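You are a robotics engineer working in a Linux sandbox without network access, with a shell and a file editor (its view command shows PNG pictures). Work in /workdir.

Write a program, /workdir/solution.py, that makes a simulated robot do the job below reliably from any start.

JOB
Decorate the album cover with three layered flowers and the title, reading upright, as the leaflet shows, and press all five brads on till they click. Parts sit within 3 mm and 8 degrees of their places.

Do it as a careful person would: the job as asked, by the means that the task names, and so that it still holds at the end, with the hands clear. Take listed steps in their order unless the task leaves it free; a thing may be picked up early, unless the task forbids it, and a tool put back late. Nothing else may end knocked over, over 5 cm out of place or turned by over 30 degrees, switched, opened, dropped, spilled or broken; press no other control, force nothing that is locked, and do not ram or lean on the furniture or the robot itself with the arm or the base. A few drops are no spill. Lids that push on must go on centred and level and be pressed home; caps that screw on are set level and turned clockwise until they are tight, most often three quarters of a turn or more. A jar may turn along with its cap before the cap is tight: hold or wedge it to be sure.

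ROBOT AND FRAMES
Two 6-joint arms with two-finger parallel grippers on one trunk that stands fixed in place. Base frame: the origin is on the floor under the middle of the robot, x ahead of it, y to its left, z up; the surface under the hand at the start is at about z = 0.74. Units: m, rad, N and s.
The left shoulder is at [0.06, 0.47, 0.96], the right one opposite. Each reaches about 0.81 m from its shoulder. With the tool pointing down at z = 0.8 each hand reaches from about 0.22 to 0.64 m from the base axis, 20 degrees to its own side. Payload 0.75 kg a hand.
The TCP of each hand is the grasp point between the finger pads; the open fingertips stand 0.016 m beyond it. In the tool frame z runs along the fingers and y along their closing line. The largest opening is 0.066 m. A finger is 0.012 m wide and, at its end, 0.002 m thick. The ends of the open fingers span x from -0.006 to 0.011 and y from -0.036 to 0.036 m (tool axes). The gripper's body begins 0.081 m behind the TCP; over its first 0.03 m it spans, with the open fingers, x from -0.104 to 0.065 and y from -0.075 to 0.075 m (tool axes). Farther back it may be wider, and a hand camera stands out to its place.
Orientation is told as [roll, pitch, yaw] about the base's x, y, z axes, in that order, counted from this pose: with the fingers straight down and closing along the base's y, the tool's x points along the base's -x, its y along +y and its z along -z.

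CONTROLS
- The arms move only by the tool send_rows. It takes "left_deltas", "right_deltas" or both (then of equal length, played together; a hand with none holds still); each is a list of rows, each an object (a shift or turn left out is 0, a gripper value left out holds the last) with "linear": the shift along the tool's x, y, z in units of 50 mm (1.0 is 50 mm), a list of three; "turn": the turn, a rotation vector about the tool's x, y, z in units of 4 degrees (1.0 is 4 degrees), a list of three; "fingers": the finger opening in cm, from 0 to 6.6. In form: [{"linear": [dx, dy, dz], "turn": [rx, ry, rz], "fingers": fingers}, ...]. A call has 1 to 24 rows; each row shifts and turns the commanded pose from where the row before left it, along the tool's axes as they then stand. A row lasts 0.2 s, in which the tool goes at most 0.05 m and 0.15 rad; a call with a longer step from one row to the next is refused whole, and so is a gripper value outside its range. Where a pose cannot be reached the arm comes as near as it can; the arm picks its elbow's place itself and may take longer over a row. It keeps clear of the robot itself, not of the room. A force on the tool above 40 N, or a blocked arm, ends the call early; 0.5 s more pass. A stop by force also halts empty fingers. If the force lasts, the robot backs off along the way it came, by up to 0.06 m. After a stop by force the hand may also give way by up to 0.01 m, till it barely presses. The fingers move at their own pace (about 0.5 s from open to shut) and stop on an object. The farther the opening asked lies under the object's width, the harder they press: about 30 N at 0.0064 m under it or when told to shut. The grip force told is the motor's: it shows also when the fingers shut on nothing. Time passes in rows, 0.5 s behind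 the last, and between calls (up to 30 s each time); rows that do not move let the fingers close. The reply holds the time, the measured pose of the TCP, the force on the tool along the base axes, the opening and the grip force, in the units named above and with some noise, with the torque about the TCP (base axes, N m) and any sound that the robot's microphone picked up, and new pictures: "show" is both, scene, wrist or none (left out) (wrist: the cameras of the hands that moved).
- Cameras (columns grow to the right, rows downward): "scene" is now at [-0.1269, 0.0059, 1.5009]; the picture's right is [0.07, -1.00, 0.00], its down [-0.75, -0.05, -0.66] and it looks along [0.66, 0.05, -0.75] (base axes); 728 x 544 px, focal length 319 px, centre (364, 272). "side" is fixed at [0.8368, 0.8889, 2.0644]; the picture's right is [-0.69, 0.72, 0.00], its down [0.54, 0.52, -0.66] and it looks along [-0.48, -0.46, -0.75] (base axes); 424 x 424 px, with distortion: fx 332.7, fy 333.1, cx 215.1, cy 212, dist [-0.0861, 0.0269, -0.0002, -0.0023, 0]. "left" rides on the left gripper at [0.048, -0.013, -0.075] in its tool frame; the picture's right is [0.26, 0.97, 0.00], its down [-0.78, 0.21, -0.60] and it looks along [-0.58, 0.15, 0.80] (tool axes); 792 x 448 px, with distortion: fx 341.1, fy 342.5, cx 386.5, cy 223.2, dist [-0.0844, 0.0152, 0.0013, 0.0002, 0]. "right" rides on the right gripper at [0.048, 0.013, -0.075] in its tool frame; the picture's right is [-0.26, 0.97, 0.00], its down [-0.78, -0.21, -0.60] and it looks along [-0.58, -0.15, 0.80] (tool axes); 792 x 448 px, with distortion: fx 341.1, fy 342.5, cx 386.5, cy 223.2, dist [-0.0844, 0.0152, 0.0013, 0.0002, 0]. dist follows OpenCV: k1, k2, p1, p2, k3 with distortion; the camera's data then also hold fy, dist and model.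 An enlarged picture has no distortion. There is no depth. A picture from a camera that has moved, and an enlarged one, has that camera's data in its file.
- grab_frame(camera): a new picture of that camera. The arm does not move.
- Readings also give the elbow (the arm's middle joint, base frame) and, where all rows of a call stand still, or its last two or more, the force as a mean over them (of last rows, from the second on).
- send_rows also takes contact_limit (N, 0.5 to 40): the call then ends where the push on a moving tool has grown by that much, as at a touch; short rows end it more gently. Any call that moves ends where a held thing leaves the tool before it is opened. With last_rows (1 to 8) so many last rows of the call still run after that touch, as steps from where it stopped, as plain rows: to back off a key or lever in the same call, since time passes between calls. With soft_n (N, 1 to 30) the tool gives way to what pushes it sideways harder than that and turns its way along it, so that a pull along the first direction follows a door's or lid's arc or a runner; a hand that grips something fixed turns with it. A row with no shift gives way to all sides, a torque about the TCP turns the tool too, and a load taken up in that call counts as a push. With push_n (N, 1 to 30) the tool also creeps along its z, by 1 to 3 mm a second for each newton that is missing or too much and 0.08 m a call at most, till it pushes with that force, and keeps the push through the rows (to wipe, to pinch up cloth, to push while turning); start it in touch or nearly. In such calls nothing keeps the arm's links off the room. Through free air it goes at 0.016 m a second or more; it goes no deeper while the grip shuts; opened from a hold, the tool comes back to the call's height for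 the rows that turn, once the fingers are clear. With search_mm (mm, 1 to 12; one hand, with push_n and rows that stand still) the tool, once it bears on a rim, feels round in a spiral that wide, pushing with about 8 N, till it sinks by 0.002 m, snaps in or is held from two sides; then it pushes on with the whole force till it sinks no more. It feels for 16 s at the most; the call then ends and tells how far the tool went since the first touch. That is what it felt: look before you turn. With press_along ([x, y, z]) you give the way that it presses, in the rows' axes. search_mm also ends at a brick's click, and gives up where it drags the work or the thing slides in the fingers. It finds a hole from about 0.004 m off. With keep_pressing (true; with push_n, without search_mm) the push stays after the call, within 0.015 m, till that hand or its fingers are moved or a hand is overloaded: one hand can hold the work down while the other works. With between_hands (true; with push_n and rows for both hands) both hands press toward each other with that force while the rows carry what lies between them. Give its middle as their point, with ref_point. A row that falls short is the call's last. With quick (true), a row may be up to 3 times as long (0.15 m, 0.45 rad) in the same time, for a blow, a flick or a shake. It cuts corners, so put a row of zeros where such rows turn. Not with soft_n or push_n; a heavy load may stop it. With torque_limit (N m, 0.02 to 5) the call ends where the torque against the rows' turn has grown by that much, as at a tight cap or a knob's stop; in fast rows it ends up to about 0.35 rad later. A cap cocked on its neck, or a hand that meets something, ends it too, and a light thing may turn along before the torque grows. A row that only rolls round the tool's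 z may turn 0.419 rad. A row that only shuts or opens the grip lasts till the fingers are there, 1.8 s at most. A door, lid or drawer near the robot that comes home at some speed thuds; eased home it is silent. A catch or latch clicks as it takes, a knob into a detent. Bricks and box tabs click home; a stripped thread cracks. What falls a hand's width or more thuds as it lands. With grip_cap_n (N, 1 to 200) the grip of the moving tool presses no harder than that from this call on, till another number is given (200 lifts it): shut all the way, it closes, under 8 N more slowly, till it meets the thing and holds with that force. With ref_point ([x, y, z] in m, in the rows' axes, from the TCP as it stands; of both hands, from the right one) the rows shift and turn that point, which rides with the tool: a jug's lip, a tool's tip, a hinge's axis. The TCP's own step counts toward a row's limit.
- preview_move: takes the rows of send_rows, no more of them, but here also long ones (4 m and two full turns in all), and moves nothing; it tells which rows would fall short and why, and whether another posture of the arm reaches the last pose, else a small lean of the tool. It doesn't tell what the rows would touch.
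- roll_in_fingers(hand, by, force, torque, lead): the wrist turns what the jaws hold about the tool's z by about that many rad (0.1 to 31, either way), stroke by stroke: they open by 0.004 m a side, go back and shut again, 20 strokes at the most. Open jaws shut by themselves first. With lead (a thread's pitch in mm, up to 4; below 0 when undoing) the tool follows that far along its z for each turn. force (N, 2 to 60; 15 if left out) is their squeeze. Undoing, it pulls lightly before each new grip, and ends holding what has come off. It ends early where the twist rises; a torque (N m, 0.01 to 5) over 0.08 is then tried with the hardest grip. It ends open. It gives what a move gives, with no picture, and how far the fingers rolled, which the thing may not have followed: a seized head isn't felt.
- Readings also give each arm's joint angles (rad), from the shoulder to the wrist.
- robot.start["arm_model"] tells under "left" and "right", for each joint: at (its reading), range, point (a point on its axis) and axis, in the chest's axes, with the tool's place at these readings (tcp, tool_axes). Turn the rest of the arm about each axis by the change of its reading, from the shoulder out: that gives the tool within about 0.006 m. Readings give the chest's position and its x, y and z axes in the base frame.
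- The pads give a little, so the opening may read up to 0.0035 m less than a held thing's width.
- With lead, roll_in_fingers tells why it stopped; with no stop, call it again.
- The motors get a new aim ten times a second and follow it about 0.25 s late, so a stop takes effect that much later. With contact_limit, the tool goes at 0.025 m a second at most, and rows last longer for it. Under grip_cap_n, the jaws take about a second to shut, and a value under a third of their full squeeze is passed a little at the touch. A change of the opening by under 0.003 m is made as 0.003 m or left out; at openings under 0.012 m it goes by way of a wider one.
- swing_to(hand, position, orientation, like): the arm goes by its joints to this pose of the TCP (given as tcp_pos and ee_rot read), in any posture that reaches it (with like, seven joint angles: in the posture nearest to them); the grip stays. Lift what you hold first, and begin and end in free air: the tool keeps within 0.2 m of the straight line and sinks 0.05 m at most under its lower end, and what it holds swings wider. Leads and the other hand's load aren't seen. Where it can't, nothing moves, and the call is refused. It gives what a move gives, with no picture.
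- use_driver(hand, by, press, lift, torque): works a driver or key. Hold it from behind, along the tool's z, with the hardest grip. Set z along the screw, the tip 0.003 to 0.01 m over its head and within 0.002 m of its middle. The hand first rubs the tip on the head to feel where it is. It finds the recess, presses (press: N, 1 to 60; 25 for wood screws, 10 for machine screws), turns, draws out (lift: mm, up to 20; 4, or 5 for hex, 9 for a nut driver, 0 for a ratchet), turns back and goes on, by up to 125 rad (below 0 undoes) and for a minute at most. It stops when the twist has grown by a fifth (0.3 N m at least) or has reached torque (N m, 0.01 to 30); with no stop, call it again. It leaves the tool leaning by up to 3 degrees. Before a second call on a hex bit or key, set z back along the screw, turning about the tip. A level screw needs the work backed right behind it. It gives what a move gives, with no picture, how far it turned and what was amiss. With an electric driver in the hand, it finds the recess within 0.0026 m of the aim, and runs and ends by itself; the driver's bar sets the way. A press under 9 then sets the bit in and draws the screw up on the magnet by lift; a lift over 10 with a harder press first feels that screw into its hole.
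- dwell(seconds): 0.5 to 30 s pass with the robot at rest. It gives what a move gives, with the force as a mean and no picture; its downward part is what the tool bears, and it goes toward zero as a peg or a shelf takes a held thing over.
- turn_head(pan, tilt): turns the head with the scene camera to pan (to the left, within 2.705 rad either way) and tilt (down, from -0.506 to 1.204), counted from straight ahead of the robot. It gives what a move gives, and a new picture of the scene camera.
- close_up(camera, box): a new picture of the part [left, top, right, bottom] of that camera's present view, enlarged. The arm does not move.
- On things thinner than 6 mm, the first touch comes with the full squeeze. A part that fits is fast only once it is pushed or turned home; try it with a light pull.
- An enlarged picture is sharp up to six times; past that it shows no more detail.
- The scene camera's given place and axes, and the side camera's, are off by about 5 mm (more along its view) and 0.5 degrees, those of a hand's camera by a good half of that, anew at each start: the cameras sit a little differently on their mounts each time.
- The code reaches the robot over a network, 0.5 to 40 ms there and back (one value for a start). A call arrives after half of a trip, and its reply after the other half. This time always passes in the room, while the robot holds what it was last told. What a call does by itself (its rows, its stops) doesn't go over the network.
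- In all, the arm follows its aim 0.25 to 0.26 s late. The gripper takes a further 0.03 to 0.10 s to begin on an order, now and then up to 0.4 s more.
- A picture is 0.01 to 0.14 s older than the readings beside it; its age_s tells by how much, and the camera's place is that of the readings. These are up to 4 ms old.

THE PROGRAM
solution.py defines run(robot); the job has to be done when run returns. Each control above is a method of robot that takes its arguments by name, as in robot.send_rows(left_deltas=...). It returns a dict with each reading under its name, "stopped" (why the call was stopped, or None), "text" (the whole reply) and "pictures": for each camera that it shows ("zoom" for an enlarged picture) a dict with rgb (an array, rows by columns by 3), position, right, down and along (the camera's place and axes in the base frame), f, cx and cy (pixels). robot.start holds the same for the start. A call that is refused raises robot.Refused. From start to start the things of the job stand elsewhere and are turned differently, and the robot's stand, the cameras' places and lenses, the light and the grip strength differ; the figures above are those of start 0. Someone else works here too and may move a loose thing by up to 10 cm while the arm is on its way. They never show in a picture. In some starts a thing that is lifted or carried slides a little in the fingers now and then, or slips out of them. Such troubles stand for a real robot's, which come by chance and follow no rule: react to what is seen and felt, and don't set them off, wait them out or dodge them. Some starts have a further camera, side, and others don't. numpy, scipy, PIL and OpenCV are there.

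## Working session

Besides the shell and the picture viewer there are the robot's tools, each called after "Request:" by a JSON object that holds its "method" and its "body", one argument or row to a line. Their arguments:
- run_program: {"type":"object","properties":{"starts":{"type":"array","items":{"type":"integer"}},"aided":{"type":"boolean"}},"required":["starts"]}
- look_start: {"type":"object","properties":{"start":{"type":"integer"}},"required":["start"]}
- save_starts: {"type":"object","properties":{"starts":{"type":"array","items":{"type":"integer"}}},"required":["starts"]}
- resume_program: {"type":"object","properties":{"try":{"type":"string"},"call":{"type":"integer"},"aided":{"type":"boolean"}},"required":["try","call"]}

Start 0 reads:
time_s: 0.0
left_tcp_pos: [0.3857, 0.1624, 0.9648]
left_ee_rot: [0.01, 0.009, -0.002]
left_force: [0.1, 0.7, 0.1]
left_wrist_torque: [-0.02, -0.01, 0.01]
left_width: 0.0661
left_gripper_force: 0.1
left_joint angles: [0.757, 0.342, 0.0, 1.424, -0.002, 1.391, 0.756]
left_elbow: [0.1739, 0.362, 1.2231]
right_tcp_pos: [0.3249, -0.141, 1.0399]
right_ee_rot: [-0.007, 0.005, 0.002]
right_force: [-0.7, 0.1, 0.2]
right_wrist_torque: [0.01, 0.0, 0.0]
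right_width: 0.0661
right_gripper_force: 0.0
right_joint angles: [0.892, 0.223, 0.0, 1.347, 0.002, 1.581, 0.89]
right_elbow: [0.1379, -0.3731, 1.239]
chest position: [0.0002, -0.0, 0.9599]
chest axes: [[1.0, 0.0, 0.0], [0.0, 1.0, 0.0], [0.0, 0.0, 1.0]]
head pan, tilt: [0.073, 0.853]
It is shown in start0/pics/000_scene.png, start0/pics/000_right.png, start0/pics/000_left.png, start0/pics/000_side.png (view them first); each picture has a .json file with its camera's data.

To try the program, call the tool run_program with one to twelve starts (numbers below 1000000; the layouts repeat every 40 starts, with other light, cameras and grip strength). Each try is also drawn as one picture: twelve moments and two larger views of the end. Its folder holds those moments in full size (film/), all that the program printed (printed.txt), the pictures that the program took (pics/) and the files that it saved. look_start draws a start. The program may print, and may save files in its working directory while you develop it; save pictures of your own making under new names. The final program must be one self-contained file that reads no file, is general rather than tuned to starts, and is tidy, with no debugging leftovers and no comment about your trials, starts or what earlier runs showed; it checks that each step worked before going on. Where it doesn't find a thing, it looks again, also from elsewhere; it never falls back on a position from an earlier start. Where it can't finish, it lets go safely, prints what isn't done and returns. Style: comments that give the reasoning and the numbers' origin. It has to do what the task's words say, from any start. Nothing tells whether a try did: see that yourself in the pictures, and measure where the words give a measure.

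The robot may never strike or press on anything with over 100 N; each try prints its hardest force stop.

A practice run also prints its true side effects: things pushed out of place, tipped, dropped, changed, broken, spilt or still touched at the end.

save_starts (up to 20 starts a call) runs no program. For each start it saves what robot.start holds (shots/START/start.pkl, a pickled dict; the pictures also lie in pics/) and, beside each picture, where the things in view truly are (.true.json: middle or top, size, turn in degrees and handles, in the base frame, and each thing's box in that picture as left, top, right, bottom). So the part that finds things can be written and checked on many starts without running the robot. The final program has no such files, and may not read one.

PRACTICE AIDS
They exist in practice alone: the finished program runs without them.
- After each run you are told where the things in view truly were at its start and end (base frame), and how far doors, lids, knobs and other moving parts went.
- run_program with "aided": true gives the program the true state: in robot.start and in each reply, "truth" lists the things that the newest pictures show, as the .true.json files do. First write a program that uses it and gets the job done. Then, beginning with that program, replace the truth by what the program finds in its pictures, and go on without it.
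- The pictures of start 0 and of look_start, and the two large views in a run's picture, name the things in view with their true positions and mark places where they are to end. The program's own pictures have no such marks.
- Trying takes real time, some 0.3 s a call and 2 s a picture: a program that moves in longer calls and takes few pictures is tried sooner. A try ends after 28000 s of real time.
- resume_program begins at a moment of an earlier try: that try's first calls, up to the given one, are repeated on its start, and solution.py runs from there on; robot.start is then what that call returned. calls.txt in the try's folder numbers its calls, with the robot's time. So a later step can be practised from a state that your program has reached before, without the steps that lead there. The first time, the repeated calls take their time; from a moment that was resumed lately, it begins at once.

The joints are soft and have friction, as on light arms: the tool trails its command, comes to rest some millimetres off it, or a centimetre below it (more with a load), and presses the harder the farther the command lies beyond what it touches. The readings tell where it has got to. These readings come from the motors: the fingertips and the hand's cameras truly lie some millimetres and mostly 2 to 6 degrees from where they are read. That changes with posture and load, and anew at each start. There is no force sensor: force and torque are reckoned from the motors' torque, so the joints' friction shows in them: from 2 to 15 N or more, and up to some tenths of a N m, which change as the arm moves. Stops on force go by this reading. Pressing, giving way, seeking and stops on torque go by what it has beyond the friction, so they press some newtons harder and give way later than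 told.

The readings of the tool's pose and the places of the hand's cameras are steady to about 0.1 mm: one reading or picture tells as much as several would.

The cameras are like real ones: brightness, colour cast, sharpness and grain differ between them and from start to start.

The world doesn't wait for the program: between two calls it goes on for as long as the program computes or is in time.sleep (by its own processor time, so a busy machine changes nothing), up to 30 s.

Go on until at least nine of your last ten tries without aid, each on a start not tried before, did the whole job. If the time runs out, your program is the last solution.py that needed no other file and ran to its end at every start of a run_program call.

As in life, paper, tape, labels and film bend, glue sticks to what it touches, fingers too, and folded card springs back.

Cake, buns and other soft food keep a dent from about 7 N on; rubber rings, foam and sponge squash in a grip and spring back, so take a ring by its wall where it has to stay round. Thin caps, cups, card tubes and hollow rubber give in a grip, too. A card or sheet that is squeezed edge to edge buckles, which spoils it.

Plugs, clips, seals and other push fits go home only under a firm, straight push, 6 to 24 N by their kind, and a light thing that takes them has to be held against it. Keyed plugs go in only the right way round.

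```bash
cd /workdir; ls -laR . | head -50; cat start0/pics/*.json; nproc; free -g; python3 -V; python3 -c "import cv2, scipy, numpy; print(cv2.__version__, scipy.__version__, numpy.__version__)"
```

```text
.:
total 16
drwxr-xr-x  4 agent agent 4096 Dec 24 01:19 .
drwxr-xr-x 22 root  root  4096 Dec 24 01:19 ..
drwxr-xr-x  2 agent agent 4096 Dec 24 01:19 pics
drwxr-xr-x  3 agent agent 4096 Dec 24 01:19 start0

./pics:
total 8
drwxr-xr-x 2 agent agent 4096 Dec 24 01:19 .
drwxr-xr-x 4 agent agent 4096 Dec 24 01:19 ..

./start0:
total 12
drwxr-xr-x 3 agent agent 4096 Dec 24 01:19 .
drwxr-xr-x 4 agent agent 4096 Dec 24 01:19 ..
drwxr-xr-x 2 agent agent 4096 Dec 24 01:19 pics

./start0/pics:
total 1732
drwxr-xr-x 2 agent agent   4096 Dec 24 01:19 .
drwxr-xr-x 3 agent agent   4096 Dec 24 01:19 ..
-rw-r--r-- 1 agent agent    274 Jan  1  1970 000_left.json
-rw-r--r-- 1 agent agent 475323 Jan  1  1970 000_left.png
-rw-r--r-- 1 agent agent    277 Jan  1  1970 000_right.json
-rw-r--r-- 1 agent agent 449061 Jan  1  1970 000_right.png
-rw-r--r-- 1 agent agent    199 Jan  1  1970 000_scene.json
-rw-r--r-- 1 agent agent 517701 Jan  1  1970 000_scene.png
-rw-r--r-- 1 agent agent    278 Jan  1  1970 000_side.json
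-rw-r--r-- 1 agent agent 296702 Jan  1  1970 000_side.png
{"position": [0.3359, 0.1487, 1.0398], "right": [-0.2543, 0.967, 0.013], "down": [0.7821, 0.1978, 0.5909], "along": [0.5689, 0.1605, -0.8066], "f": 341.1, "cx": 386.5, "cy": 223.2, "fy": 342.5, "dist": [-0.0844, 0.0152, 0.0013, 0.0002, 0], "model": "radial", "age_s": 0.023}{"position": [0.2772, -0.1281, 1.1151], "right": [0.2545, 0.967, -0.0081], "down": [0.7799, -0.2003, 0.593], "along": [0.5718, -0.1573, -0.8052], "f": 341.1, "cx": 386.5, "cy": 223.2, "fy": 342.5, "dist": [-0.0844, 0.0152, 0.0013, 0.0002, 0], "model": "radial", "age_s": 0.042}{"position": [-0.1269, 0.0059, 1.5009], "right": [0.0725, -0.9974, 0.0], "down": [-0.7514, -0.0546, -0.6576], "along": [0.6559, 0.0477, -0.7534], "f": 319.2, "cx": 364.0, "cy": 272.0, "age_s": 0.024}{"position": [0.8368, 0.8889, 2.0644], "right": [-0.6931, 0.7208, 0.0], "down": [0.5394, 0.5187, -0.6633], "along": [-0.4781, -0.4597, -0.7484], "f": 332.7, "cx": 215.1, "cy": 212.0, "fy": 333.1, "dist": [-0.0861, 0.0269, -0.0002, -0.0023, 0], "model": "radial", "age_s": 0.078}2
               total        used        free      shared  buff/cache   available
Mem:               3           0           3           0           0           3
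Swap:              0           0           0
Python 3.13.15
4.12.0 1.16.1 2.3.5
```

View /workdir/start0/pics/000_scene.png

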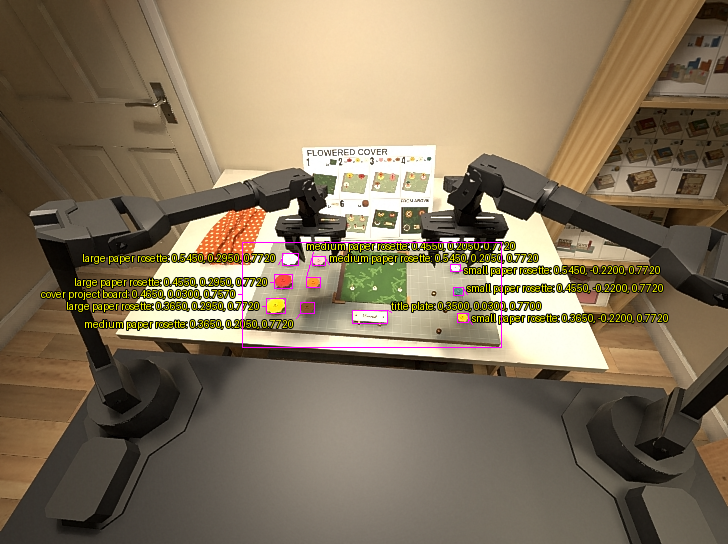

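View /workdir/start0/pics/000_right.png

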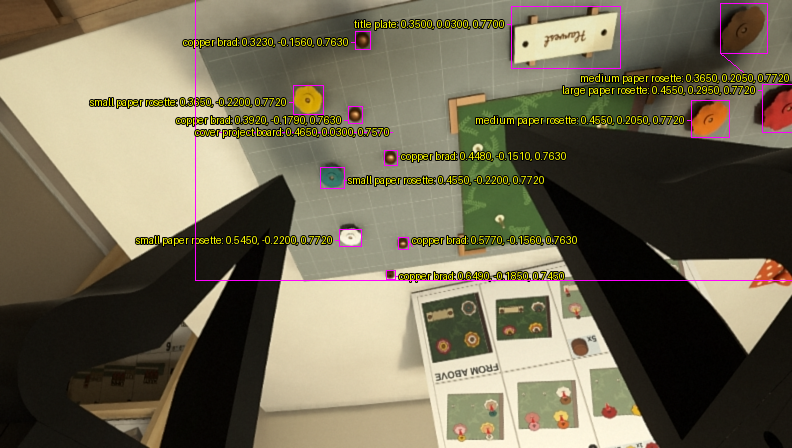

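View /workdir/start0/pics/000_left.png

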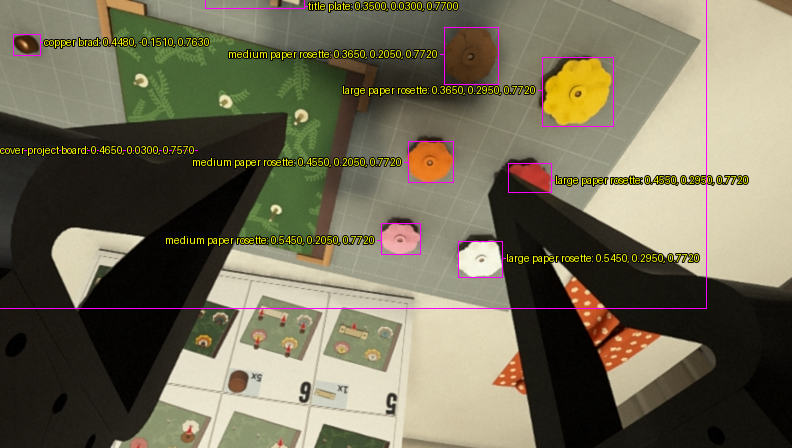

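View /workdir/start0/pics/000_side.png

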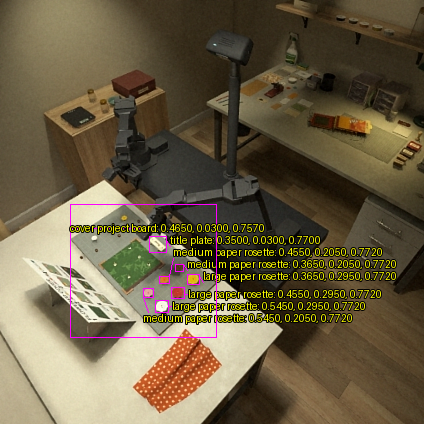

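Request:
{"method": "save_starts", "body": {
  "starts": [0,1,2,3,4,5,6,7,8,9,10,11,12,13,14,15,16,17,18,19]
}}

```text
shots/0: start.pkl, pics/000_scene.true.json, pics/000_right.true.json, pics/000_left.true.json, pics/000_side.true.json
shots/1: start.pkl, pics/000_scene.true.json, pics/000_right.true.json, pics/000_left.true.json, pics/000_side.true.json
shots/2: start.pkl, pics/000_scene.true.json, pics/000_right.true.json, pics/000_left.true.json, pics/000_side.true.json
shots/3: start.pkl, pics/000_scene.true.json, pics/000_right.true.json, pics/000_left.true.json, pics/000_side.true.json
shots/4: start.pkl, pics/000_scene.true.json, pics/000_right.true.json, pics/000_left.true.json, pics/000_side.true.json
shots/5: start.pkl, pics/000_scene.true.json, pics/000_right.true.json, pics/000_left.true.json, pics/000_side.true.json
shots/6: start.pkl, pics/000_scene.true.json, pics/000_right.true.json, pics/000_left.true.json, pics/000_side.true.json
shots/7: start.pkl, pics/000_scene.true.json, pics/000_right.true.json, pics/000_left.true.json, pics/000_side.true.json
shots/8: start.pkl, pics/000_scene.true.json, pics/000_right.true.json, pics/000_left.true.json, pics/000_side.true.json
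shots/9: start.pkl, pics/000_scene.true.json, pics/000_right.true.json, pics/000_left.true.json, pics/000_side.true.json
shots/10: start.pkl, pics/000_scene.true.json, pics/000_right.true.json, pics/000_left.true.json, pics/000_side.true.json
shots/11: start.pkl, pics/000_scene.true.json, pics/000_right.true.json, pics/000_left.true.json, pics/000_side.true.json
shots/12: start.pkl, pics/000_scene.true.json, pics/000_right.true.json, pics/000_left.true.json, pics/000_side.true.json
shots/13: start.pkl, pics/000_scene.true.json, pics/000_right.true.json, pics/000_left.true.json, pics/000_side.true.json
shots/14: start.pkl, pics/000_scene.true.json, pics/000_right.true.json, pics/000_left.true.json, pics/000_side.true.json
shots/15: start.pkl, pics/000_scene.true.json, pics/000_right.true.json, pics/000_left.true.json, pics/000_side.true.json
shots/16: start.pkl, pics/000_scene.true.json, pics/000_right.true.json, pics/000_left.true.json, pics/000_side.true.json
shots/17: start.pkl, pics/000_scene.true.json, pics/000_right.true.json, pics/000_left.true.json, pics/000_side.true.json
shots/18: start.pkl, pics/000_scene.true.json, pics/000_right.true.json, pics/000_left.true.json, pics/000_side.true.json
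shots/19: start.pkl, pics/000_scene.true.json, pics/000_right.true.json, pics/000_left.true.json, pics/000_side.true.json
```

```bash
cd /workdir; ls -R shots | head -40; cat shots/0/pics/*scene.true.json; python3 -c "
import pickle
d=pickle.load(open('shots/0/start.pkl','rb'))
for k,v in d.items():
    if k!='pictures': print(k,v)
for k,v in d['pictures'].items(): print(k,{a:(b if a!='rgb' else b.shape) for a,b in v.items()})
"
```

```text
shots:
0
1
10
11
12
13
14
15
16
17
18
19
2
3
4
5
6
7
8
9

shots/0:
pics
start.pkl

shots/0/pics:
000_left.json
000_left.png
000_left.true.json
000_right.json
000_right.png
000_right.true.json
000_scene.json
000_scene.png
000_scene.true.json
000_side.json
000_side.png
000_side.true.json

{"time_s": 0.0, "things": [{"name": "large paper rosette", "centre": [0.545, 0.295, 0.772], "size": [0.052, 0.049, 0.005], "yaw": -90.0, "tilt": 0, "foot_top_z": [0.77, 0.775], "box": [282, 253, 298, 265]}, {"name": "large paper rosette", "centre": [0.365, 0.295, 0.772], "size": [0.052, 0.049, 0.005], "yaw": -90.0, "tilt": 0, "foot_top_z": [0.77, 0.775], "box": [266, 298, 285, 313]}, {"name": "large paper rosette", "centre": [0.455, 0.295, 0.772], "size": [0.052, 0.049, 0.005], "yaw": -90.0, "tilt": 0, "foot_top_z": [0.77, 0.775], "box": [274, 274, 292, 288]}, {"name": "medium paper rosette", "centre": [0.365, 0.205, 0.772], "size": [0.039, 0.037, 0.005], "yaw": -90.0, "tilt": 0, "foot_top_z": [0.77, 0.775], "box": [300, 302, 314, 313]}, {"name": "medium paper rosette", "centre": [0.455, 0.205, 0.772], "size": [0.039, 0.037, 0.005], "yaw": -90.0, "tilt": 0, "foot_top_z": [0.77, 0.775], "box": [306, 277, 320, 287]}, {"name": "medium paper rosette", "centre": [0.545, 0.205, 0.772], "size": [0.039, 0.037, 0.005], "yaw": -90.0, "tilt": 0, "foot_top_z": [0.77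, 0.775], "box": [312, 256, 325, 265]}, {"name": "small paper rosette", "centre": [0.455, -0.22, 0.772], "size": [0.028, 0.026, 0.005], "yaw": -90.0, "tilt": 0, "foot_top_z": [0.77, 0.775], "box": [453, 287, 463, 295]}, {"name": "small paper rosette", "centre": [0.545, -0.22, 0.772], "size": [0.028, 0.026, 0.005], "yaw": -90.0, "tilt": 0, "foot_top_z": [0.77, 0.775], "box": [450, 264, 460, 271]}, {"name": "small paper rosette", "centre": [0.365, -0.22, 0.772], "size": [0.028, 0.026, 0.005], "yaw": -90.0, "tilt": 0, "foot_top_z": [0.77, 0.775], "box": [457, 313, 468, 322]}, {"name": "title plate", "centre": [0.35, 0.03, 0.77], "size": [0.094, 0.032, 0.004], "yaw": -90.0, "tilt": 0, "foot_top_z": [0.768, 0.772], "box": [352, 310, 387, 323]}, {"name": "copper brad", "centre": [0.448, -0.151, 0.763], "size": [0.014, 0.014, 0.01], "yaw": 9.0, "tilt": 0, "foot_top_z": [0.758, 0.768]}, {"name": "copper brad", "centre": [0.649, -0.185, 0.745], "size": [0.014, 0.014, 0.01], "yaw": 51.0, "tilt": 180, "foot_top_z": [0.74, 0.75]}, {"name": "copper brad", "centre": [0.323, -0.156, 0.763], "size": [0.014, 0.014, 0.01], "yaw": -159.0, "tilt": 0, "foot_top_z": [0.758, 0.768]}, {"name": "copper brad", "centre": [0.392, -0.179, 0.763], "size": [0.014, 0.014, 0.01], "yaw": 116.0, "tilt": 0, "foot_top_z": [0.758, 0.768]}, {"name": "copper brad", "centre": [0.577, -0.156, 0.763], "size": [0.014, 0.014, 0.01], "yaw": -54.0, "tilt": 0, "foot_top_z": [0.758, 0.768]}, {"name": "cover project board", "centre": [0.465, 0.03, 0.757], "size": [0.69, 0.33, 0.034], "yaw": -90.0, "tilt": 0, "foot_top_z": [0.74, 0.774], "box": [242, 242, 501, 347]}]}stopped None
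text time_s: 0.0
left_tcp_pos: [0.3857, 0.1624, 0.9648]
left_ee_rot: [0.01, 0.009, -0.002]
left_force: [0.1, 0.7, 0.1]
left_wrist_torque: [-0.02, -0.01, 0.01]
left_width: 0.0661
left_gripper_force: 0.1
left_joint angles: [0.757, 0.342, 0.0, 1.424, -0.002, 1.391, 0.756]
left_elbow: [0.1739, 0.362, 1.2231]
right_tcp_pos: [0.3249, -0.141, 1.0399]
right_ee_rot: [-0.007, 0.005, 0.002]
right_force: [-0.7, 0.1, 0.2]
right_wrist_torque: [0.01, 0.0, 0.0]
right_width: 0.0661
right_gripper_force: 0.0
right_joint angles: [0.892, 0.223, 0.0, 1.347, 0.002, 1.581, 0.89]
right_elbow: [0.1379, -0.3731, 1.239]
chest position: [0.0002, -0.0, 0.9599]
chest axes: [[1.0, 0.0, 0.0], [0.0, 1.0, 0.0], [0.0, 0.0, 1.0]]
head pan, tilt: [0.073, 0.853]
time_s 0.0
left_tcp_pos [0.3857, 0.1624, 0.9648]
left_ee_rot [0.01, 0.009, -0.002]
left_force [0.1, 0.7, 0.1]
left_wrist_torque [-0.02, -0.01, 0.01]
left_width 0.0661
left_gripper_force 0.1
left_joint angles [0.757, 0.342, 0.0, 1.424, -0.002, 1.391, 0.756]
left_elbow [0.1739, 0.362, 1.2231]
right_tcp_pos [0.3249, -0.141, 1.0399]
right_ee_rot [-0.007, 0.005, 0.002]
right_force [-0.7, 0.1, 0.2]
right_wrist_torque [0.01, 0.0, 0.0]
right_width 0.0661
right_gripper_force 0.0
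right_joint angles [0.892, 0.223, 0.0, 1.347, 0.002, 1.581, 0.89]
right_elbow [0.1379, -0.3731, 1.239]
chest position [0.0002, -0.0, 0.9599]
chest axes [[1.0, 0.0, 0.0], [0.0, 1.0, 0.0], [0.0, 0.0, 1.0]]
head pan, tilt [0.073, 0.853]
arm_model {'left': {'at': [0.75782, 0.34139, 0.0, 1.42506, -0.00105, 1.39033, 0.75573], 'range': [[-3.05433, 3.05433], [-1.81514, 1.22173], [0.0, 0.0], [0.03491, 3.10669], [-3.05433, 3.05433], [-1.8326, 2.19911], [-3.05433, 3.05433]], 'point': [[0.06, 0.47, -0.048], [0.06, 0.47, 0.0], [0.06, 0.47, 0.0], [0.1737, 0.3624, 0.2627], [0.3162, 0.2275, 0.2239], [0.3874, 0.1601, 0.2044], [0.3864, 0.1613, 0.0997]], 'axis': [[0.0, 0.0, -1.0], [0.6874, 0.7263, 0.0], [0.0, 0.0, 0.0], [0.6874, 0.7263, 0.0], [-0.7124, 0.6743, 0.1944], [0.6875, 0.7262, 0.001], [0.0103, -0.0111, 0.9999]], 'slides': [False, False, False, False, False, False, False], 'tcp': [0.3855, 0.1623, 0.0047], 'tool_axes': [[-1.0, 0.0015, 0.0095], [0.0017, 0.9999, 0.0111], [-0.0095, 0.0111, -0.9999]]}, 'right': {'at': [0.89239, 0.22305, 0.0, 1.34687, 0.00122, 1.58092, 0.89012], 'range': [[-3.05433, 3.05433], [-1.81514, 1.22173], [0.0, 0.0], [0.03491, 3.10669], [-3.05433, 3.05433], [-1.8326, 2.19911], [-3.05433, 3.05433]], 'point': [[0.06, -0.47, -0.0481], [0.06, -0.47, 0.0], [0.06, -0.47, 0.0], [0.1381, -0.3731, 0.2794], [0.2636, -0.2174, 0.2796], [0.3264, -0.1396, 0.2797], [0.3257, -0.1402, 0.1749]], 'axis': [[0.0, 0.0, 1.0], [-0.7785, 0.6276, 0.0], [0.0, 0.0, 0.0], [-0.7785, 0.6276, 0.0], [0.6276, 0.7785, 0.0009], [-0.7785, 0.6276, 0.0012], [-0.0067, -0.0064, -1.0]], 'slides': [False, False, False, False, False, False, False], 'tcp': [0.3251, -0.1408, 0.0799], 'tool_axes': [[-1.0, -0.0015, 0.0059], [-0.0015, 1.0, -0.0064], [-0.0059, -0.0064, -1.0]]}}
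scene {'position': array([-0.1269,  0.0059,  1.5009]), 'right': array([ 0.0725, -0.9974,  0.    ]), 'down': array([-0.7514, -0.0546, -0.6576]), 'along': array([ 0.6559,  0.0477, -0.7534]), 'f': 319.2, 'cx': 364.0, 'cy': 272.0, 'age_s': 0.024, 'rgb': (544, 728, 3)}
right {'position': array([ 0.2772, -0.1281,  1.1151]), 'right': array([ 0.2545,  0.967 , -0.0081]), 'down': array([ 0.7799, -0.2003,  0.593 ]), 'along': array([ 0.5718, -0.1573, -0.8052]), 'f': 341.1, 'cx': 386.5, 'cy': 223.2, 'fy': 342.5, 'dist': array([-0.0844,  0.0152,  0.0013,  0.0002,  0.    ]), 'model': 'radial', 'age_s': 0.042, 'rgb': (448, 792, 3)}
left {'position': array([0.3359, 0.1487, 1.0398]), 'right': array([-0.2543,  0.967 ,  0.013 ]), 'down': array([0.7821, 0.1978, 0.5909]), 'along': array([ 0.5689,  0.1605, -0.8066]), 'f': 341.1, 'cx': 386.5, 'cy': 223.2, 'fy': 342.5, 'dist': array([-0.0844,  0.0152,  0.0013,  0.0002,  0.    ]), 'model': 'radial', 'age_s': 0.023, 'rgb': (448, 792, 3)}
side {'position': array([0.8368, 0.8889, 2.0644]), 'right': array([-0.6931,  0.7208,  0.    ]), 'down': array([ 0.5394,  0.5187, -0.6633]), 'along': array([-0.4781, -0.4597, -0.7484]), 'f': 332.7, 'cx': 215.1, 'cy': 212.0, 'fy': 333.1, 'dist': array([-0.0861,  0.0269, -0.0002, -0.0023,  0.    ]), 'model': 'radial', 'age_s': 0.078, 'rgb': (424, 424, 3)}
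```

Request:
{"method": "save_starts", "body": {
  "starts": [20,21,22,23,24,25,26,27,28,29,30,31,32,33,34,35,36,37,38,39]
}}

```text
shots/20: start.pkl, pics/000_scene.true.json, pics/000_right.true.json, pics/000_left.true.json, pics/000_side.true.json
shots/21: start.pkl, pics/000_scene.true.json, pics/000_right.true.json, pics/000_left.true.json, pics/000_side.true.json
shots/22: start.pkl, pics/000_scene.true.json, pics/000_right.true.json, pics/000_left.true.json, pics/000_side.true.json
shots/23: start.pkl, pics/000_scene.true.json, pics/000_right.true.json, pics/000_left.true.json, pics/000_side.true.json
shots/24: start.pkl, pics/000_scene.true.json, pics/000_right.true.json, pics/000_left.true.json, pics/000_side.true.json
shots/25: start.pkl, pics/000_scene.true.json, pics/000_right.true.json, pics/000_left.true.json, pics/000_side.true.json
shots/26: start.pkl, pics/000_scene.true.json, pics/000_right.true.json, pics/000_left.true.json, pics/000_side.true.json
shots/27: start.pkl, pics/000_scene.true.json, pics/000_right.true.json, pics/000_left.true.json, pics/000_side.true.json
shots/28: start.pkl, pics/000_scene.true.json, pics/000_right.true.json, pics/000_left.true.json, pics/000_side.true.json
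shots/29: start.pkl, pics/000_scene.true.json, pics/000_right.true.json, pics/000_left.true.json, pics/000_side.true.json
shots/30: start.pkl, pics/000_scene.true.json, pics/000_right.true.json, pics/000_left.true.json, pics/000_side.true.json
shots/31: start.pkl, pics/000_scene.true.json, pics/000_right.true.json, pics/000_left.true.json, pics/000_side.true.json
shots/32: start.pkl, pics/000_scene.true.json, pics/000_right.true.json, pics/000_left.true.json, pics/000_side.true.json
shots/33: start.pkl, pics/000_scene.true.json, pics/000_right.true.json, pics/000_left.true.json, pics/000_side.true.json
shots/34: start.pkl, pics/000_scene.true.json, pics/000_right.true.json, pics/000_left.true.json, pics/000_side.true.json
shots/35: start.pkl, pics/000_scene.true.json, pics/000_right.true.json, pics/000_left.true.json, pics/000_side.true.json
shots/36: start.pkl, pics/000_scene.true.json, pics/000_right.true.json, pics/000_left.true.json, pics/000_side.true.json
shots/37: start.pkl, pics/000_scene.true.json, pics/000_right.true.json, pics/000_left.true.json, pics/000_side.true.json
shots/38: start.pkl, pics/000_scene.true.json, pics/000_right.true.json, pics/000_left.true.json, pics/000_side.true.json
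shots/39: start.pkl, pics/000_scene.true.json, pics/000_right.true.json, pics/000_left.true.json, pics/000_side.true.json
```

```bash
cd /workdir; mkdir -p dev view; cat > dev/summ.py <<'E'
import json,pickle,glob,sys
import numpy as np
for s in range(40):
    d=pickle.load(open(f'shots/{s}/start.pkl','rb'))
    t=json.load(open(f'shots/{s}/pics/000_scene.true.json'))['things']
    b=[x for x in t if 'board' in x['name']][0]
    P=d['pictures']
    print(s,'board',b['centre'],b['size'],b['yaw'],b['foot_top_z'],len(t),{k:(v['rgb'].shape[:2],v['f']) for k,v in P.items() if k in('scene','left')},P['scene']['position'])
E
python3 dev/summ.py
```

```text
0 board [0.465, 0.03, 0.757] [0.69, 0.33, 0.034] -90.0 [0.74, 0.774] 16 {'scene': ((544, 728), 319.2), 'left': ((448, 792), 341.1)} [-0.1269  0.0059  1.5009]
1 board [0.465, -0.02, 0.757] [0.69, 0.33, 0.034] -90.0 [0.74, 0.774] 16 {'scene': ((544, 728), 362.6), 'left': ((448, 792), 341.1)} [-0.1372  0.0022  1.4879]
2 board [0.465, 0.08, 0.757] [0.69, 0.33, 0.034] -90.0 [0.74, 0.774] 16 {'scene': ((544, 728), 317.4), 'left': ((448, 792), 341.1)} [-0.1314  0.016   1.4967]
3 board [0.515, -0.07, 0.757] [0.69, 0.33, 0.034] -90.0 [0.74, 0.774] 16 {'scene': ((544, 728), 352.3), 'left': ((448, 792), 341.1)} [-0.1248  0.0039  1.5039]
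4 board [0.515, 0.08, 0.757] [0.69, 0.33, 0.034] -90.0 [0.74, 0.774] 14 {'scene': ((544, 728), 271.7), 'left': ((448, 792), 341.1)} [-0.1295 -0.0097  1.4977]
5 board [0.515, -0.02, 0.757] [0.69, 0.33, 0.034] -90.0 [0.74, 0.774] 16 {'scene': ((544, 728), 359.2), 'left': ((448, 792), 341.1)} [-0.1204  0.004   1.5118]
6 board [0.515, 0.08, 0.757] [0.69, 0.33, 0.034] -90.0 [0.74, 0.774] 16 {'scene': ((544, 728), 359.5), 'left': ((448, 792), 341.1)} [-0.132  -0.0087  1.4944]
7 board [0.515, -0.02, 0.757] [0.69, 0.33, 0.034] -90.0 [0.74, 0.774] 16 {'scene': ((544, 728), 343.3), 'left': ((448, 792), 341.1)} [-0.12  -0.017  1.516]
8 board [0.515, 0.08, 0.757] [0.69, 0.33, 0.034] -90.0 [0.74, 0.774] 16 {'scene': ((544, 728), 303.0), 'left': ((448, 792), 341.1)} [-0.1276  0.0188  1.5029]
9 board [0.415, 0.03, 0.757] [0.69, 0.33, 0.034] -90.0 [0.74, 0.774] 16 {'scene': ((544, 728), 297.9), 'left': ((448, 792), 341.1)} [-0.1347  0.0052  1.4908]
10 board [0.415, -0.07, 0.757] [0.69, 0.33, 0.034] -90.0 [0.74, 0.774] 16 {'scene': ((544, 728), 309.0), 'left': ((448, 792), 341.1)} [-0.1328 -0.0139  1.4943]
11 board [0.415, 0.03, 0.757] [0.69, 0.33, 0.034] -90.0 [0.74, 0.774] 16 {'scene': ((544, 728), 361.6), 'left': ((448, 792), 341.1)} [-0.1328 -0.0063  1.4932]
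12 board [0.465, -0.07, 0.757] [0.69, 0.33, 0.034] -90.0 [0.74, 0.774] 16 {'scene': ((544, 728), 344.1), 'left': ((448, 792), 341.1)} [-0.1308  0.0059  1.4955]
13 board [0.465, -0.02, 0.757] [0.69, 0.33, 0.034] -90.0 [0.74, 0.774] 16 {'scene': ((544, 728), 359.2), 'left': ((448, 792), 341.1)} [-0.1369 -0.0082  1.4886]
14 board [0.415, -0.12, 0.757] [0.69, 0.33, 0.034] -90.0 [0.74, 0.774] 16 {'scene': ((544, 728), 374.9), 'left': ((448, 792), 341.1)} [-0.1326 -0.0304  1.501 ]
15 board [0.415, -0.12, 0.757] [0.69, 0.33, 0.034] -90.0 [0.74, 0.774] 16 {'scene': ((544, 728), 307.7), 'left': ((448, 792), 341.1)} [-0.1284 -0.021   1.5025]
16 board [0.415, -0.07, 0.757] [0.69, 0.33, 0.034] -90.0 [0.74, 0.774] 16 {'scene': ((544, 728), 307.1), 'left': ((448, 792), 341.1)} [-0.1273 -0.0157  1.5022]
17 board [0.465, -0.02, 0.757] [0.69, 0.33, 0.034] -90.0 [0.74, 0.774] 16 {'scene': ((544, 728), 365.8), 'left': ((448, 792), 341.1)} [-1.2680e-01 -7.0000e-04  1.5006e+00]
18 board [0.465, 0.03, 0.757] [0.69, 0.33, 0.034] -90.0 [0.74, 0.774] 16 {'scene': ((544, 728), 291.6), 'left': ((448, 792), 341.1)} [-1.2970e-01  1.2000e-03  1.4966e+00]
19 board [0.415, -0.02, 0.757] [0.69, 0.33, 0.034] -90.0 [0.74, 0.774] 16 {'scene': ((544, 728), 294.5), 'left': ((448, 792), 341.1)} [-0.1399 -0.018   1.4876]
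20 board [0.415, -0.12, 0.757] [0.69, 0.33, 0.034] -90.0 [0.74, 0.774] 16 {'scene': ((544, 728), 372.7), 'left': ((448, 792), 341.1)} [-0.1378 -0.0215  1.4907]
21 board [0.465, -0.02, 0.757] [0.69, 0.33, 0.034] -90.0 [0.74, 0.774] 16 {'scene': ((544, 728), 321.6), 'left': ((448, 792), 341.1)} [-0.1386 -0.0111  1.4874]
22 board [0.565, 0.03, 0.757] [0.69, 0.33, 0.034] -90.0 [0.74, 0.774] 16 {'scene': ((544, 728), 322.1), 'left': ((448, 792), 341.1)} [-0.1292 -0.0056  1.4976]
23 board [0.465, -0.02, 0.757] [0.69, 0.33, 0.034] -90.0 [0.74, 0.774] 16 {'scene': ((544, 728), 329.6), 'left': ((448, 792), 341.1)} [-0.1285  0.0029  1.4984]
24 board [0.465, 0.03, 0.757] [0.69, 0.33, 0.034] -90.0 [0.74, 0.774] 16 {'scene': ((544, 728), 335.8), 'left': ((448, 792), 341.1)} [-0.1352  0.0205  1.4933]
25 board [0.415, -0.02, 0.757] [0.69, 0.33, 0.034] -90.0 [0.74, 0.774] 16 {'scene': ((544, 728), 313.0), 'left': ((448, 792), 341.1)} [-0.1284 -0.0069  1.4989]
26 board [0.465, -0.02, 0.757] [0.69, 0.33, 0.034] -90.0 [0.74, 0.774] 16 {'scene': ((544, 728), 357.2), 'left': ((448, 792), 341.1)} [-0.1238 -0.0135  1.5073]
27 board [0.465, 0.08, 0.757] [0.69, 0.33, 0.034] -90.0 [0.74, 0.774] 16 {'scene': ((544, 728), 336.9), 'left': ((448, 792), 341.1)} [-0.1274  0.0258  1.5063]
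28 board [0.465, 0.03, 0.757] [0.69, 0.33, 0.034] -90.0 [0.74, 0.774] 16 {'scene': ((544, 728), 352.4), 'left': ((448, 792), 341.1)} [-1.3310e-01  3.0000e-04  1.4925e+00]
29 board [0.515, -0.02, 0.757] [0.69, 0.33, 0.034] -90.0 [0.74, 0.774] 16 {'scene': ((544, 728), 304.8), 'left': ((448, 792), 341.1)} [-0.1385  0.0063  1.4868]
30 board [0.515, -0.12, 0.757] [0.69, 0.33, 0.034] -90.0 [0.74, 0.774] 16 {'scene': ((544, 728), 291.3), 'left': ((448, 792), 341.1)} [-1.3130e-01  6.0000e-04  1.4946e+00]
31 board [0.465, -0.02, 0.757] [0.69, 0.33, 0.034] -90.0 [0.74, 0.774] 16 {'scene': ((544, 728), 311.4), 'left': ((448, 792), 341.1)} [-0.1365 -0.0188  1.4913]
32 board [0.465, -0.12, 0.757] [0.69, 0.33, 0.034] -90.0 [0.74, 0.774] 16 {'scene': ((544, 728), 315.2), 'left': ((448, 792), 341.1)} [-0.1355 -0.0204  1.493 ]
33 board [0.415, -0.02, 0.757] [0.69, 0.33, 0.034] -90.0 [0.74, 0.774] 16 {'scene': ((544, 728), 288.5), 'left': ((448, 792), 341.1)} [-0.135   0.019   1.4931]
34 board [0.465, -0.02, 0.757] [0.69, 0.33, 0.034] -90.0 [0.74, 0.774] 16 {'scene': ((544, 728), 376.3), 'left': ((448, 792), 341.1)} [-0.1356 -0.0082  1.4901]
35 board [0.465, -0.02, 0.757] [0.69, 0.33, 0.034] -90.0 [0.74, 0.774] 16 {'scene': ((544, 728), 328.6), 'left': ((448, 792), 341.1)} [-0.1359  0.0046  1.4883]
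36 board [0.415, -0.02, 0.757] [0.69, 0.33, 0.034] -90.0 [0.74, 0.774] 16 {'scene': ((544, 728), 365.9), 'left': ((448, 792), 341.1)} [-0.1346 -0.0121  1.492 ]
37 board [0.415, -0.07, 0.757] [0.69, 0.33, 0.034] -90.0 [0.74, 0.774] 16 {'scene': ((544, 728), 326.6), 'left': ((448, 792), 341.1)} [-0.1301  0.0039  1.4963]
38 board [0.465, -0.02, 0.757] [0.69, 0.33, 0.034] -90.0 [0.74, 0.774] 16 {'scene': ((544, 728), 283.8), 'left': ((448, 792), 341.1)} [-0.1339  0.0189  1.4944]
39 board [0.465, -0.07, 0.757] [0.69, 0.33, 0.034] -90.0 [0.74, 0.774] 16 {'scene': ((544, 728), 287.5), 'left': ((448, 792), 341.1)} [-0.1412 -0.0079  1.4844]
```

```bash
cd /workdir; cat > dev/summ2.py <<'E'
import json,pickle,glob,sys
import numpy as np
for s in range(40):
    T={}
    for f in glob.glob(f'shots/{s}/pics/*.true.json'):
        for x in json.load(open(f))['things']:
            T[(x['name'],tuple(x['centre']))]=x
    t=list(T.values())
    b=[x for x in t if 'board' in x['name']][0]
    c=np.array(b['centre'][:2]+[0])
    out=[]
    for x in sorted(t,key=lambda x:(x['name'],x['centre'])):
        if x is b: continue
        p=((np.array(x['centre'])-c)*1000).round().astype(int)
        n=x['name'][0]
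        out.append(f"{n}({p[0]},{p[1]}"+(f",{p[2]}" if n=='c' and p[2]!=763 else '')+(f",T{x['tilt']}" if x['tilt'] else '')+(f",y{x['yaw']}" if n!='c' and x['yaw']!=-90 else '')+")")
    print(s,' '.join(out))
print({(x['name'],tuple(x['size'])) for s in range(40) for x in json.load(open(f'shots/{s}/pics/000_scene.true.json'))['things']})
E
python3 dev/summ2.py
python3 - <<'E'
from PIL import Image
import pickle
W=Image.new('RGB',(4*480,3*400))
for i in range(12):
    im=Image.fromarray(pickle.load(open(f'shots/{i}/start.pkl','rb'))['pictures']['scene']['rgb']).crop((184,80,544,380)).resize((480,400),Image.LANCZOS)
    W.paste(im,((i%4)*480,(i//4)*400))
W.save('view/a.png')
E
```

```text
0 c(-142,-186) c(-73,-209) c(-17,-181) c(112,-186) c(184,-215,745,T180) l(-100,265) l(-10,265) l(80,265) m(-100,175) m(-10,175) m(80,175) s(-100,-250) s(-10,-250) s(80,-250) t(-115,0)
1 c(-146,-99) c(-88,-85) c(-64,-162) c(101,-226) c(127,-264) l(-100,265) l(-10,265) l(80,265) m(-100,175) m(-10,175) m(80,175) s(-100,-250) s(-10,-250) s(80,-250) t(-115,0)
2 c(-153,-311) c(-108,-139) c(29,-186) c(82,-127) c(161,-233) l(-100,265) l(-10,265) l(80,265) m(-100,175) m(-10,175) m(80,175) s(-100,-250) s(-10,-250) s(80,-250) t(-115,0)
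3 c(-144,-96) c(-136,-276) c(-135,-233) c(32,-207) c(123,-303) l(-100,265) l(-10,265) l(80,265) m(-100,175) m(-10,175) m(80,175) s(-100,-250) s(-10,-250) s(80,-250) t(-115,0)
4 c(-163,-280) c(-113,-292) f(40,0) l(-100,265) l(-10,265) l(80,265) m(-100,175) m(-10,175) m(80,175) s(-100,-250) s(-10,-250) s(80,-250) t(-115,0)
5 c(-149,-113) c(-95,-89) c(-25,-136) c(126,-186) c(132,-286) l(-100,265) l(-10,265) l(80,265) m(-100,175) m(-10,175) m(80,175) s(-100,-250) s(-10,-250) s(80,-250) t(-115,0)
6 c(-145,-153) c(-132,-314) c(-94,-102) c(-39,-222) c(138,-277) l(-100,265) l(-10,265) l(80,265) m(-100,175) m(-10,175) m(80,175) s(-100,-250) s(-10,-250) s(80,-250) t(-115,0)
7 c(-128,-142) c(-93,-130) c(-82,-222) c(155,-273) c(161,-156) l(-100,265) l(-10,265) l(80,265) m(-100,175) m(-10,175) m(80,175) s(-100,-250) s(-10,-250) s(80,-250) t(-115,0)
8 c(-159,-257) c(-140,-311) c(-54,-193) c(-18,-177) c(144,-200) l(-100,265) l(-10,265) l(80,265) m(-100,175) m(-10,175) m(80,175) s(-100,-250) s(-10,-250) s(80,-250) t(-115,0)
9 c(-133,-247) c(-107,-215) c(-55,-219) c(-29,-169) c(-8,-134) l(-100,265) l(-10,265) l(80,265) m(-100,175) m(-10,175) m(80,175) s(-100,-250) s(-10,-250) s(80,-250) t(-115,0)
10 c(-151,-130) c(-81,-209) c(152,-128) c(162,-209) c(178,-56,745) l(-100,265) l(-10,265) l(80,265) m(-100,175) m(-10,175) m(80,175) s(-100,-250) s(-10,-250) s(80,-250) t(-115,0)
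11 c(-155,-247) c(-125,-103) c(114,-195) c(116,-155) c(200,-147,747,T90) l(-100,265) l(-10,265) l(80,265) m(-100,175) m(-10,175) m(80,175) s(-100,-250) s(-10,-250) s(80,-250) t(-115,0)
12 c(-163,-208) c(-97,-110) c(-26,-146) c(116,-145) c(132,-191) l(-100,265) l(-10,265) l(80,265) m(-100,175) m(-10,175) m(80,175) s(-100,-250) s(-10,-250) s(80,-250) t(-115,0)
13 c(-163,-212) c(-148,-171) c(-111,-139) c(-19,-136) c(162,-164) l(-100,265) l(-10,265) l(80,265) m(-100,175) m(-10,175) m(80,175) s(-100,-250) s(-10,-250) s(80,-250) t(-115,0)
14 c(-99,-213) c(1,-131) c(82,-207) c(91,-130) c(163,-209) l(-100,265) l(-10,265) l(80,265) m(-100,175) m(-10,175) m(80,175) s(-100,-250) s(-10,-250) s(80,-250) t(-115,0)
15 c(-60,-126) c(110,-192) c(163,-261) f(40,0) f(325,-82,y-79.0) l(-100,265) l(-10,265) l(80,265) m(-100,175) m(-10,175) m(80,175) s(-100,-250) s(-10,-250) s(80,-250) t(-115,0)
16 c(-61,-214) c(-7,-223) c(45,-204) c(115,-130) f(40,0) l(-100,265) l(-10,265) l(80,265) m(-100,175) m(-10,175) m(80,175) s(-100,-250) s(-10,-250) s(80,-250) t(-115,0)
17 c(-161,-274) c(-109,-139) c(-67,-135) c(44,-210) c(134,-128) l(-100,265) l(-10,265) l(80,265) m(-100,175) m(-10,175) m(80,175) s(-100,-250) s(-10,-250) s(80,-250) t(-115,0)
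18 c(-136,-240) c(-133,-145) c(-129,-321) c(-29,-231) c(153,-137) l(-100,265) l(-10,265) l(80,265) m(-100,175) m(-10,175) m(80,175) s(-100,-250) s(-10,-250) s(80,-250) t(-115,0)
19 c(-129,-149) c(-128,-263) c(-123,-191) c(-39,-142) c(29,-140) l(-100,265) l(-10,265) l(80,265) m(-100,175) m(-10,175) m(80,175) s(-100,-250) s(-10,-250) s(80,-250) t(-115,0)
20 c(-127,-204) c(16,-210) c(120,-252) c(131,-284) c(143,-213) l(-100,265) l(-10,265) l(80,265) m(-100,175) m(-10,175) m(80,175) s(-100,-250) s(-10,-250) s(80,-250) t(-115,0)
21 c(-127,-101) c(-121,-327) c(-79,-126) c(180,-72,745) c(182,-275,745,T180) l(-100,265) l(-10,265) l(80,265) m(-100,175) m(-10,175) m(80,175) s(-100,-250) s(-10,-250) s(80,-250) t(-115,0)
22 c(-153,-236) c(-127,-75) c(-82,-146) c(-14,-226) c(116,-157) l(-100,265) l(-10,265) l(80,265) m(-100,175) m(-10,175) m(80,175) s(-100,-250) s(-10,-250) s(80,-250) t(-115,0)
23 c(-60,-189) c(6,-172) c(104,-231) c(151,-277) f(40,0) l(-100,265) l(-10,265) l(80,265) m(-100,175) m(-10,175) m(80,175) s(-100,-250) s(-10,-250) s(80,-250) t(-115,0)
24 c(-154,-275) c(-122,-94) c(-50,-214) c(20,-221) c(121,-183) l(-100,265) l(-10,265) l(80,265) m(-100,175) m(-10,175) m(80,175) s(-100,-250) s(-10,-250) s(80,-250) t(-115,0)
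25 c(-90,-152) c(-74,-223) c(57,-208) c(182,-176,745,T180) f(40,0) l(-100,265) l(-10,265) l(80,265) m(-100,175) m(-10,175) m(80,175) s(-100,-250) s(-10,-250) s(80,-250) t(-115,0)
26 c(-163,-91) c(-113,-295) c(-41,-139) c(24,-172) c(153,-251) l(-100,265) l(-10,265) l(80,265) m(-100,175) m(-10,175) m(80,175) s(-100,-250) s(-10,-250) s(80,-250) t(-115,0)
27 c(42,-162) c(93,-146) c(142,-262) c(146,-175) f(40,0) l(-100,265) l(-10,265) l(80,265) m(-100,175) m(-10,175) m(80,175) s(-100,-250) s(-10,-250) s(80,-250) t(-115,0)
28 c(-1,-136) c(67,-128) c(125,-147) c(141,-273) f(40,0) l(-100,265) l(-10,265) l(80,265) m(-100,175) m(-10,175) m(80,175) s(-100,-250) s(-10,-250) s(80,-250) t(-115,0)
29 c(-152,-222) c(-138,-114) c(-49,-143) c(87,-199) c(101,-133) l(-100,265) l(-10,265) l(80,265) m(-100,175) m(-10,175) m(80,175) s(-100,-250) s(-10,-250) s(80,-250) t(-115,0)
30 c(-99,-212) c(34,-207) c(115,-136) c(128,-250) c(155,-161) l(-100,265) l(-10,265) l(80,265) m(-100,175) m(-10,175) m(80,175) s(-100,-250) s(-10,-250) s(80,-250) t(-115,0)
31 c(-153,-233) c(-47,-202) c(-1,-139) c(94,-221) f(40,0) l(-100,265) l(-10,265) l(80,265) m(-100,175) m(-10,175) m(80,175) s(-100,-250) s(-10,-250) s(80,-250) t(-115,0)
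32 c(-141,-222) c(7,-130) c(92,-206) f(40,0) f(339,-88,y-87.0) l(-100,265) l(-10,265) l(80,265) m(-100,175) m(-10,175) m(80,175) s(-100,-250) s(-10,-250) s(80,-250) t(-115,0)
33 c(-136,-153) c(-132,-88) c(63,-226) c(128,-235) c(173,-129,745) l(-100,265) l(-10,265) l(80,265) m(-100,175) m(-10,175) m(80,175) s(-100,-250) s(-10,-250) s(80,-250) t(-115,0)
34 c(-67,-210) c(20,-130) c(78,-227) c(146,-152) c(150,-279) l(-100,265) l(-10,265) l(80,265) m(-100,175) m(-10,175) m(80,175) s(-100,-250) s(-10,-250) s(80,-250) t(-115,0)
35 c(-161,-111) c(-147,-223) c(-128,-148) c(-85,-215) c(181,-101,745) l(-100,265) l(-10,265) l(80,265) m(-100,175) m(-10,175) m(80,175) s(-100,-250) s(-10,-250) s(80,-250) t(-115,0)
36 c(-149,-297) c(-121,-220) c(-3,-145) c(11,-208) c(128,-252) l(-100,265) l(-10,265) l(80,265) m(-100,175) m(-10,175) m(80,175) s(-100,-250) s(-10,-250) s(80,-250) t(-115,0)
37 c(-139,-313) c(-139,-136) c(-138,-268) c(-66,-126) c(-51,-218) l(-100,265) l(-10,265) l(80,265) m(-100,175) m(-10,175) m(80,175) s(-100,-250) s(-10,-250) s(80,-250) t(-115,0)
38 c(-157,-65) c(-110,-274) c(-2,-217) c(153,-288) c(182,-72,745) l(-100,265) l(-10,265) l(80,265) m(-100,175) m(-10,175) m(80,175) s(-100,-250) s(-10,-250) s(80,-250) t(-115,0)
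39 c(-124,-141) c(-105,-218) c(-85,-170) c(-8,-216) c(82,-220) l(-100,265) l(-10,265) l(80,265) m(-100,175) m(-10,175) m(80,175) s(-100,-250) s(-10,-250) s(80,-250) t(-115,0)
{('title plate', (0.094, 0.032, 0.004)), ('cover project board', (0.69, 0.33, 0.034)), ('copper brad', (0.014, 0.014, 0.01)), ('fern album cover', (0.205, 0.205, 0.022)), ('flower cover leaflet', (0.42, 0.193, 0.265)), ('large paper rosette', (0.052, 0.049, 0.005)), ('medium paper rosette', (0.039, 0.037, 0.005)), ('small paper rosette', (0.028, 0.026, 0.005))}
```

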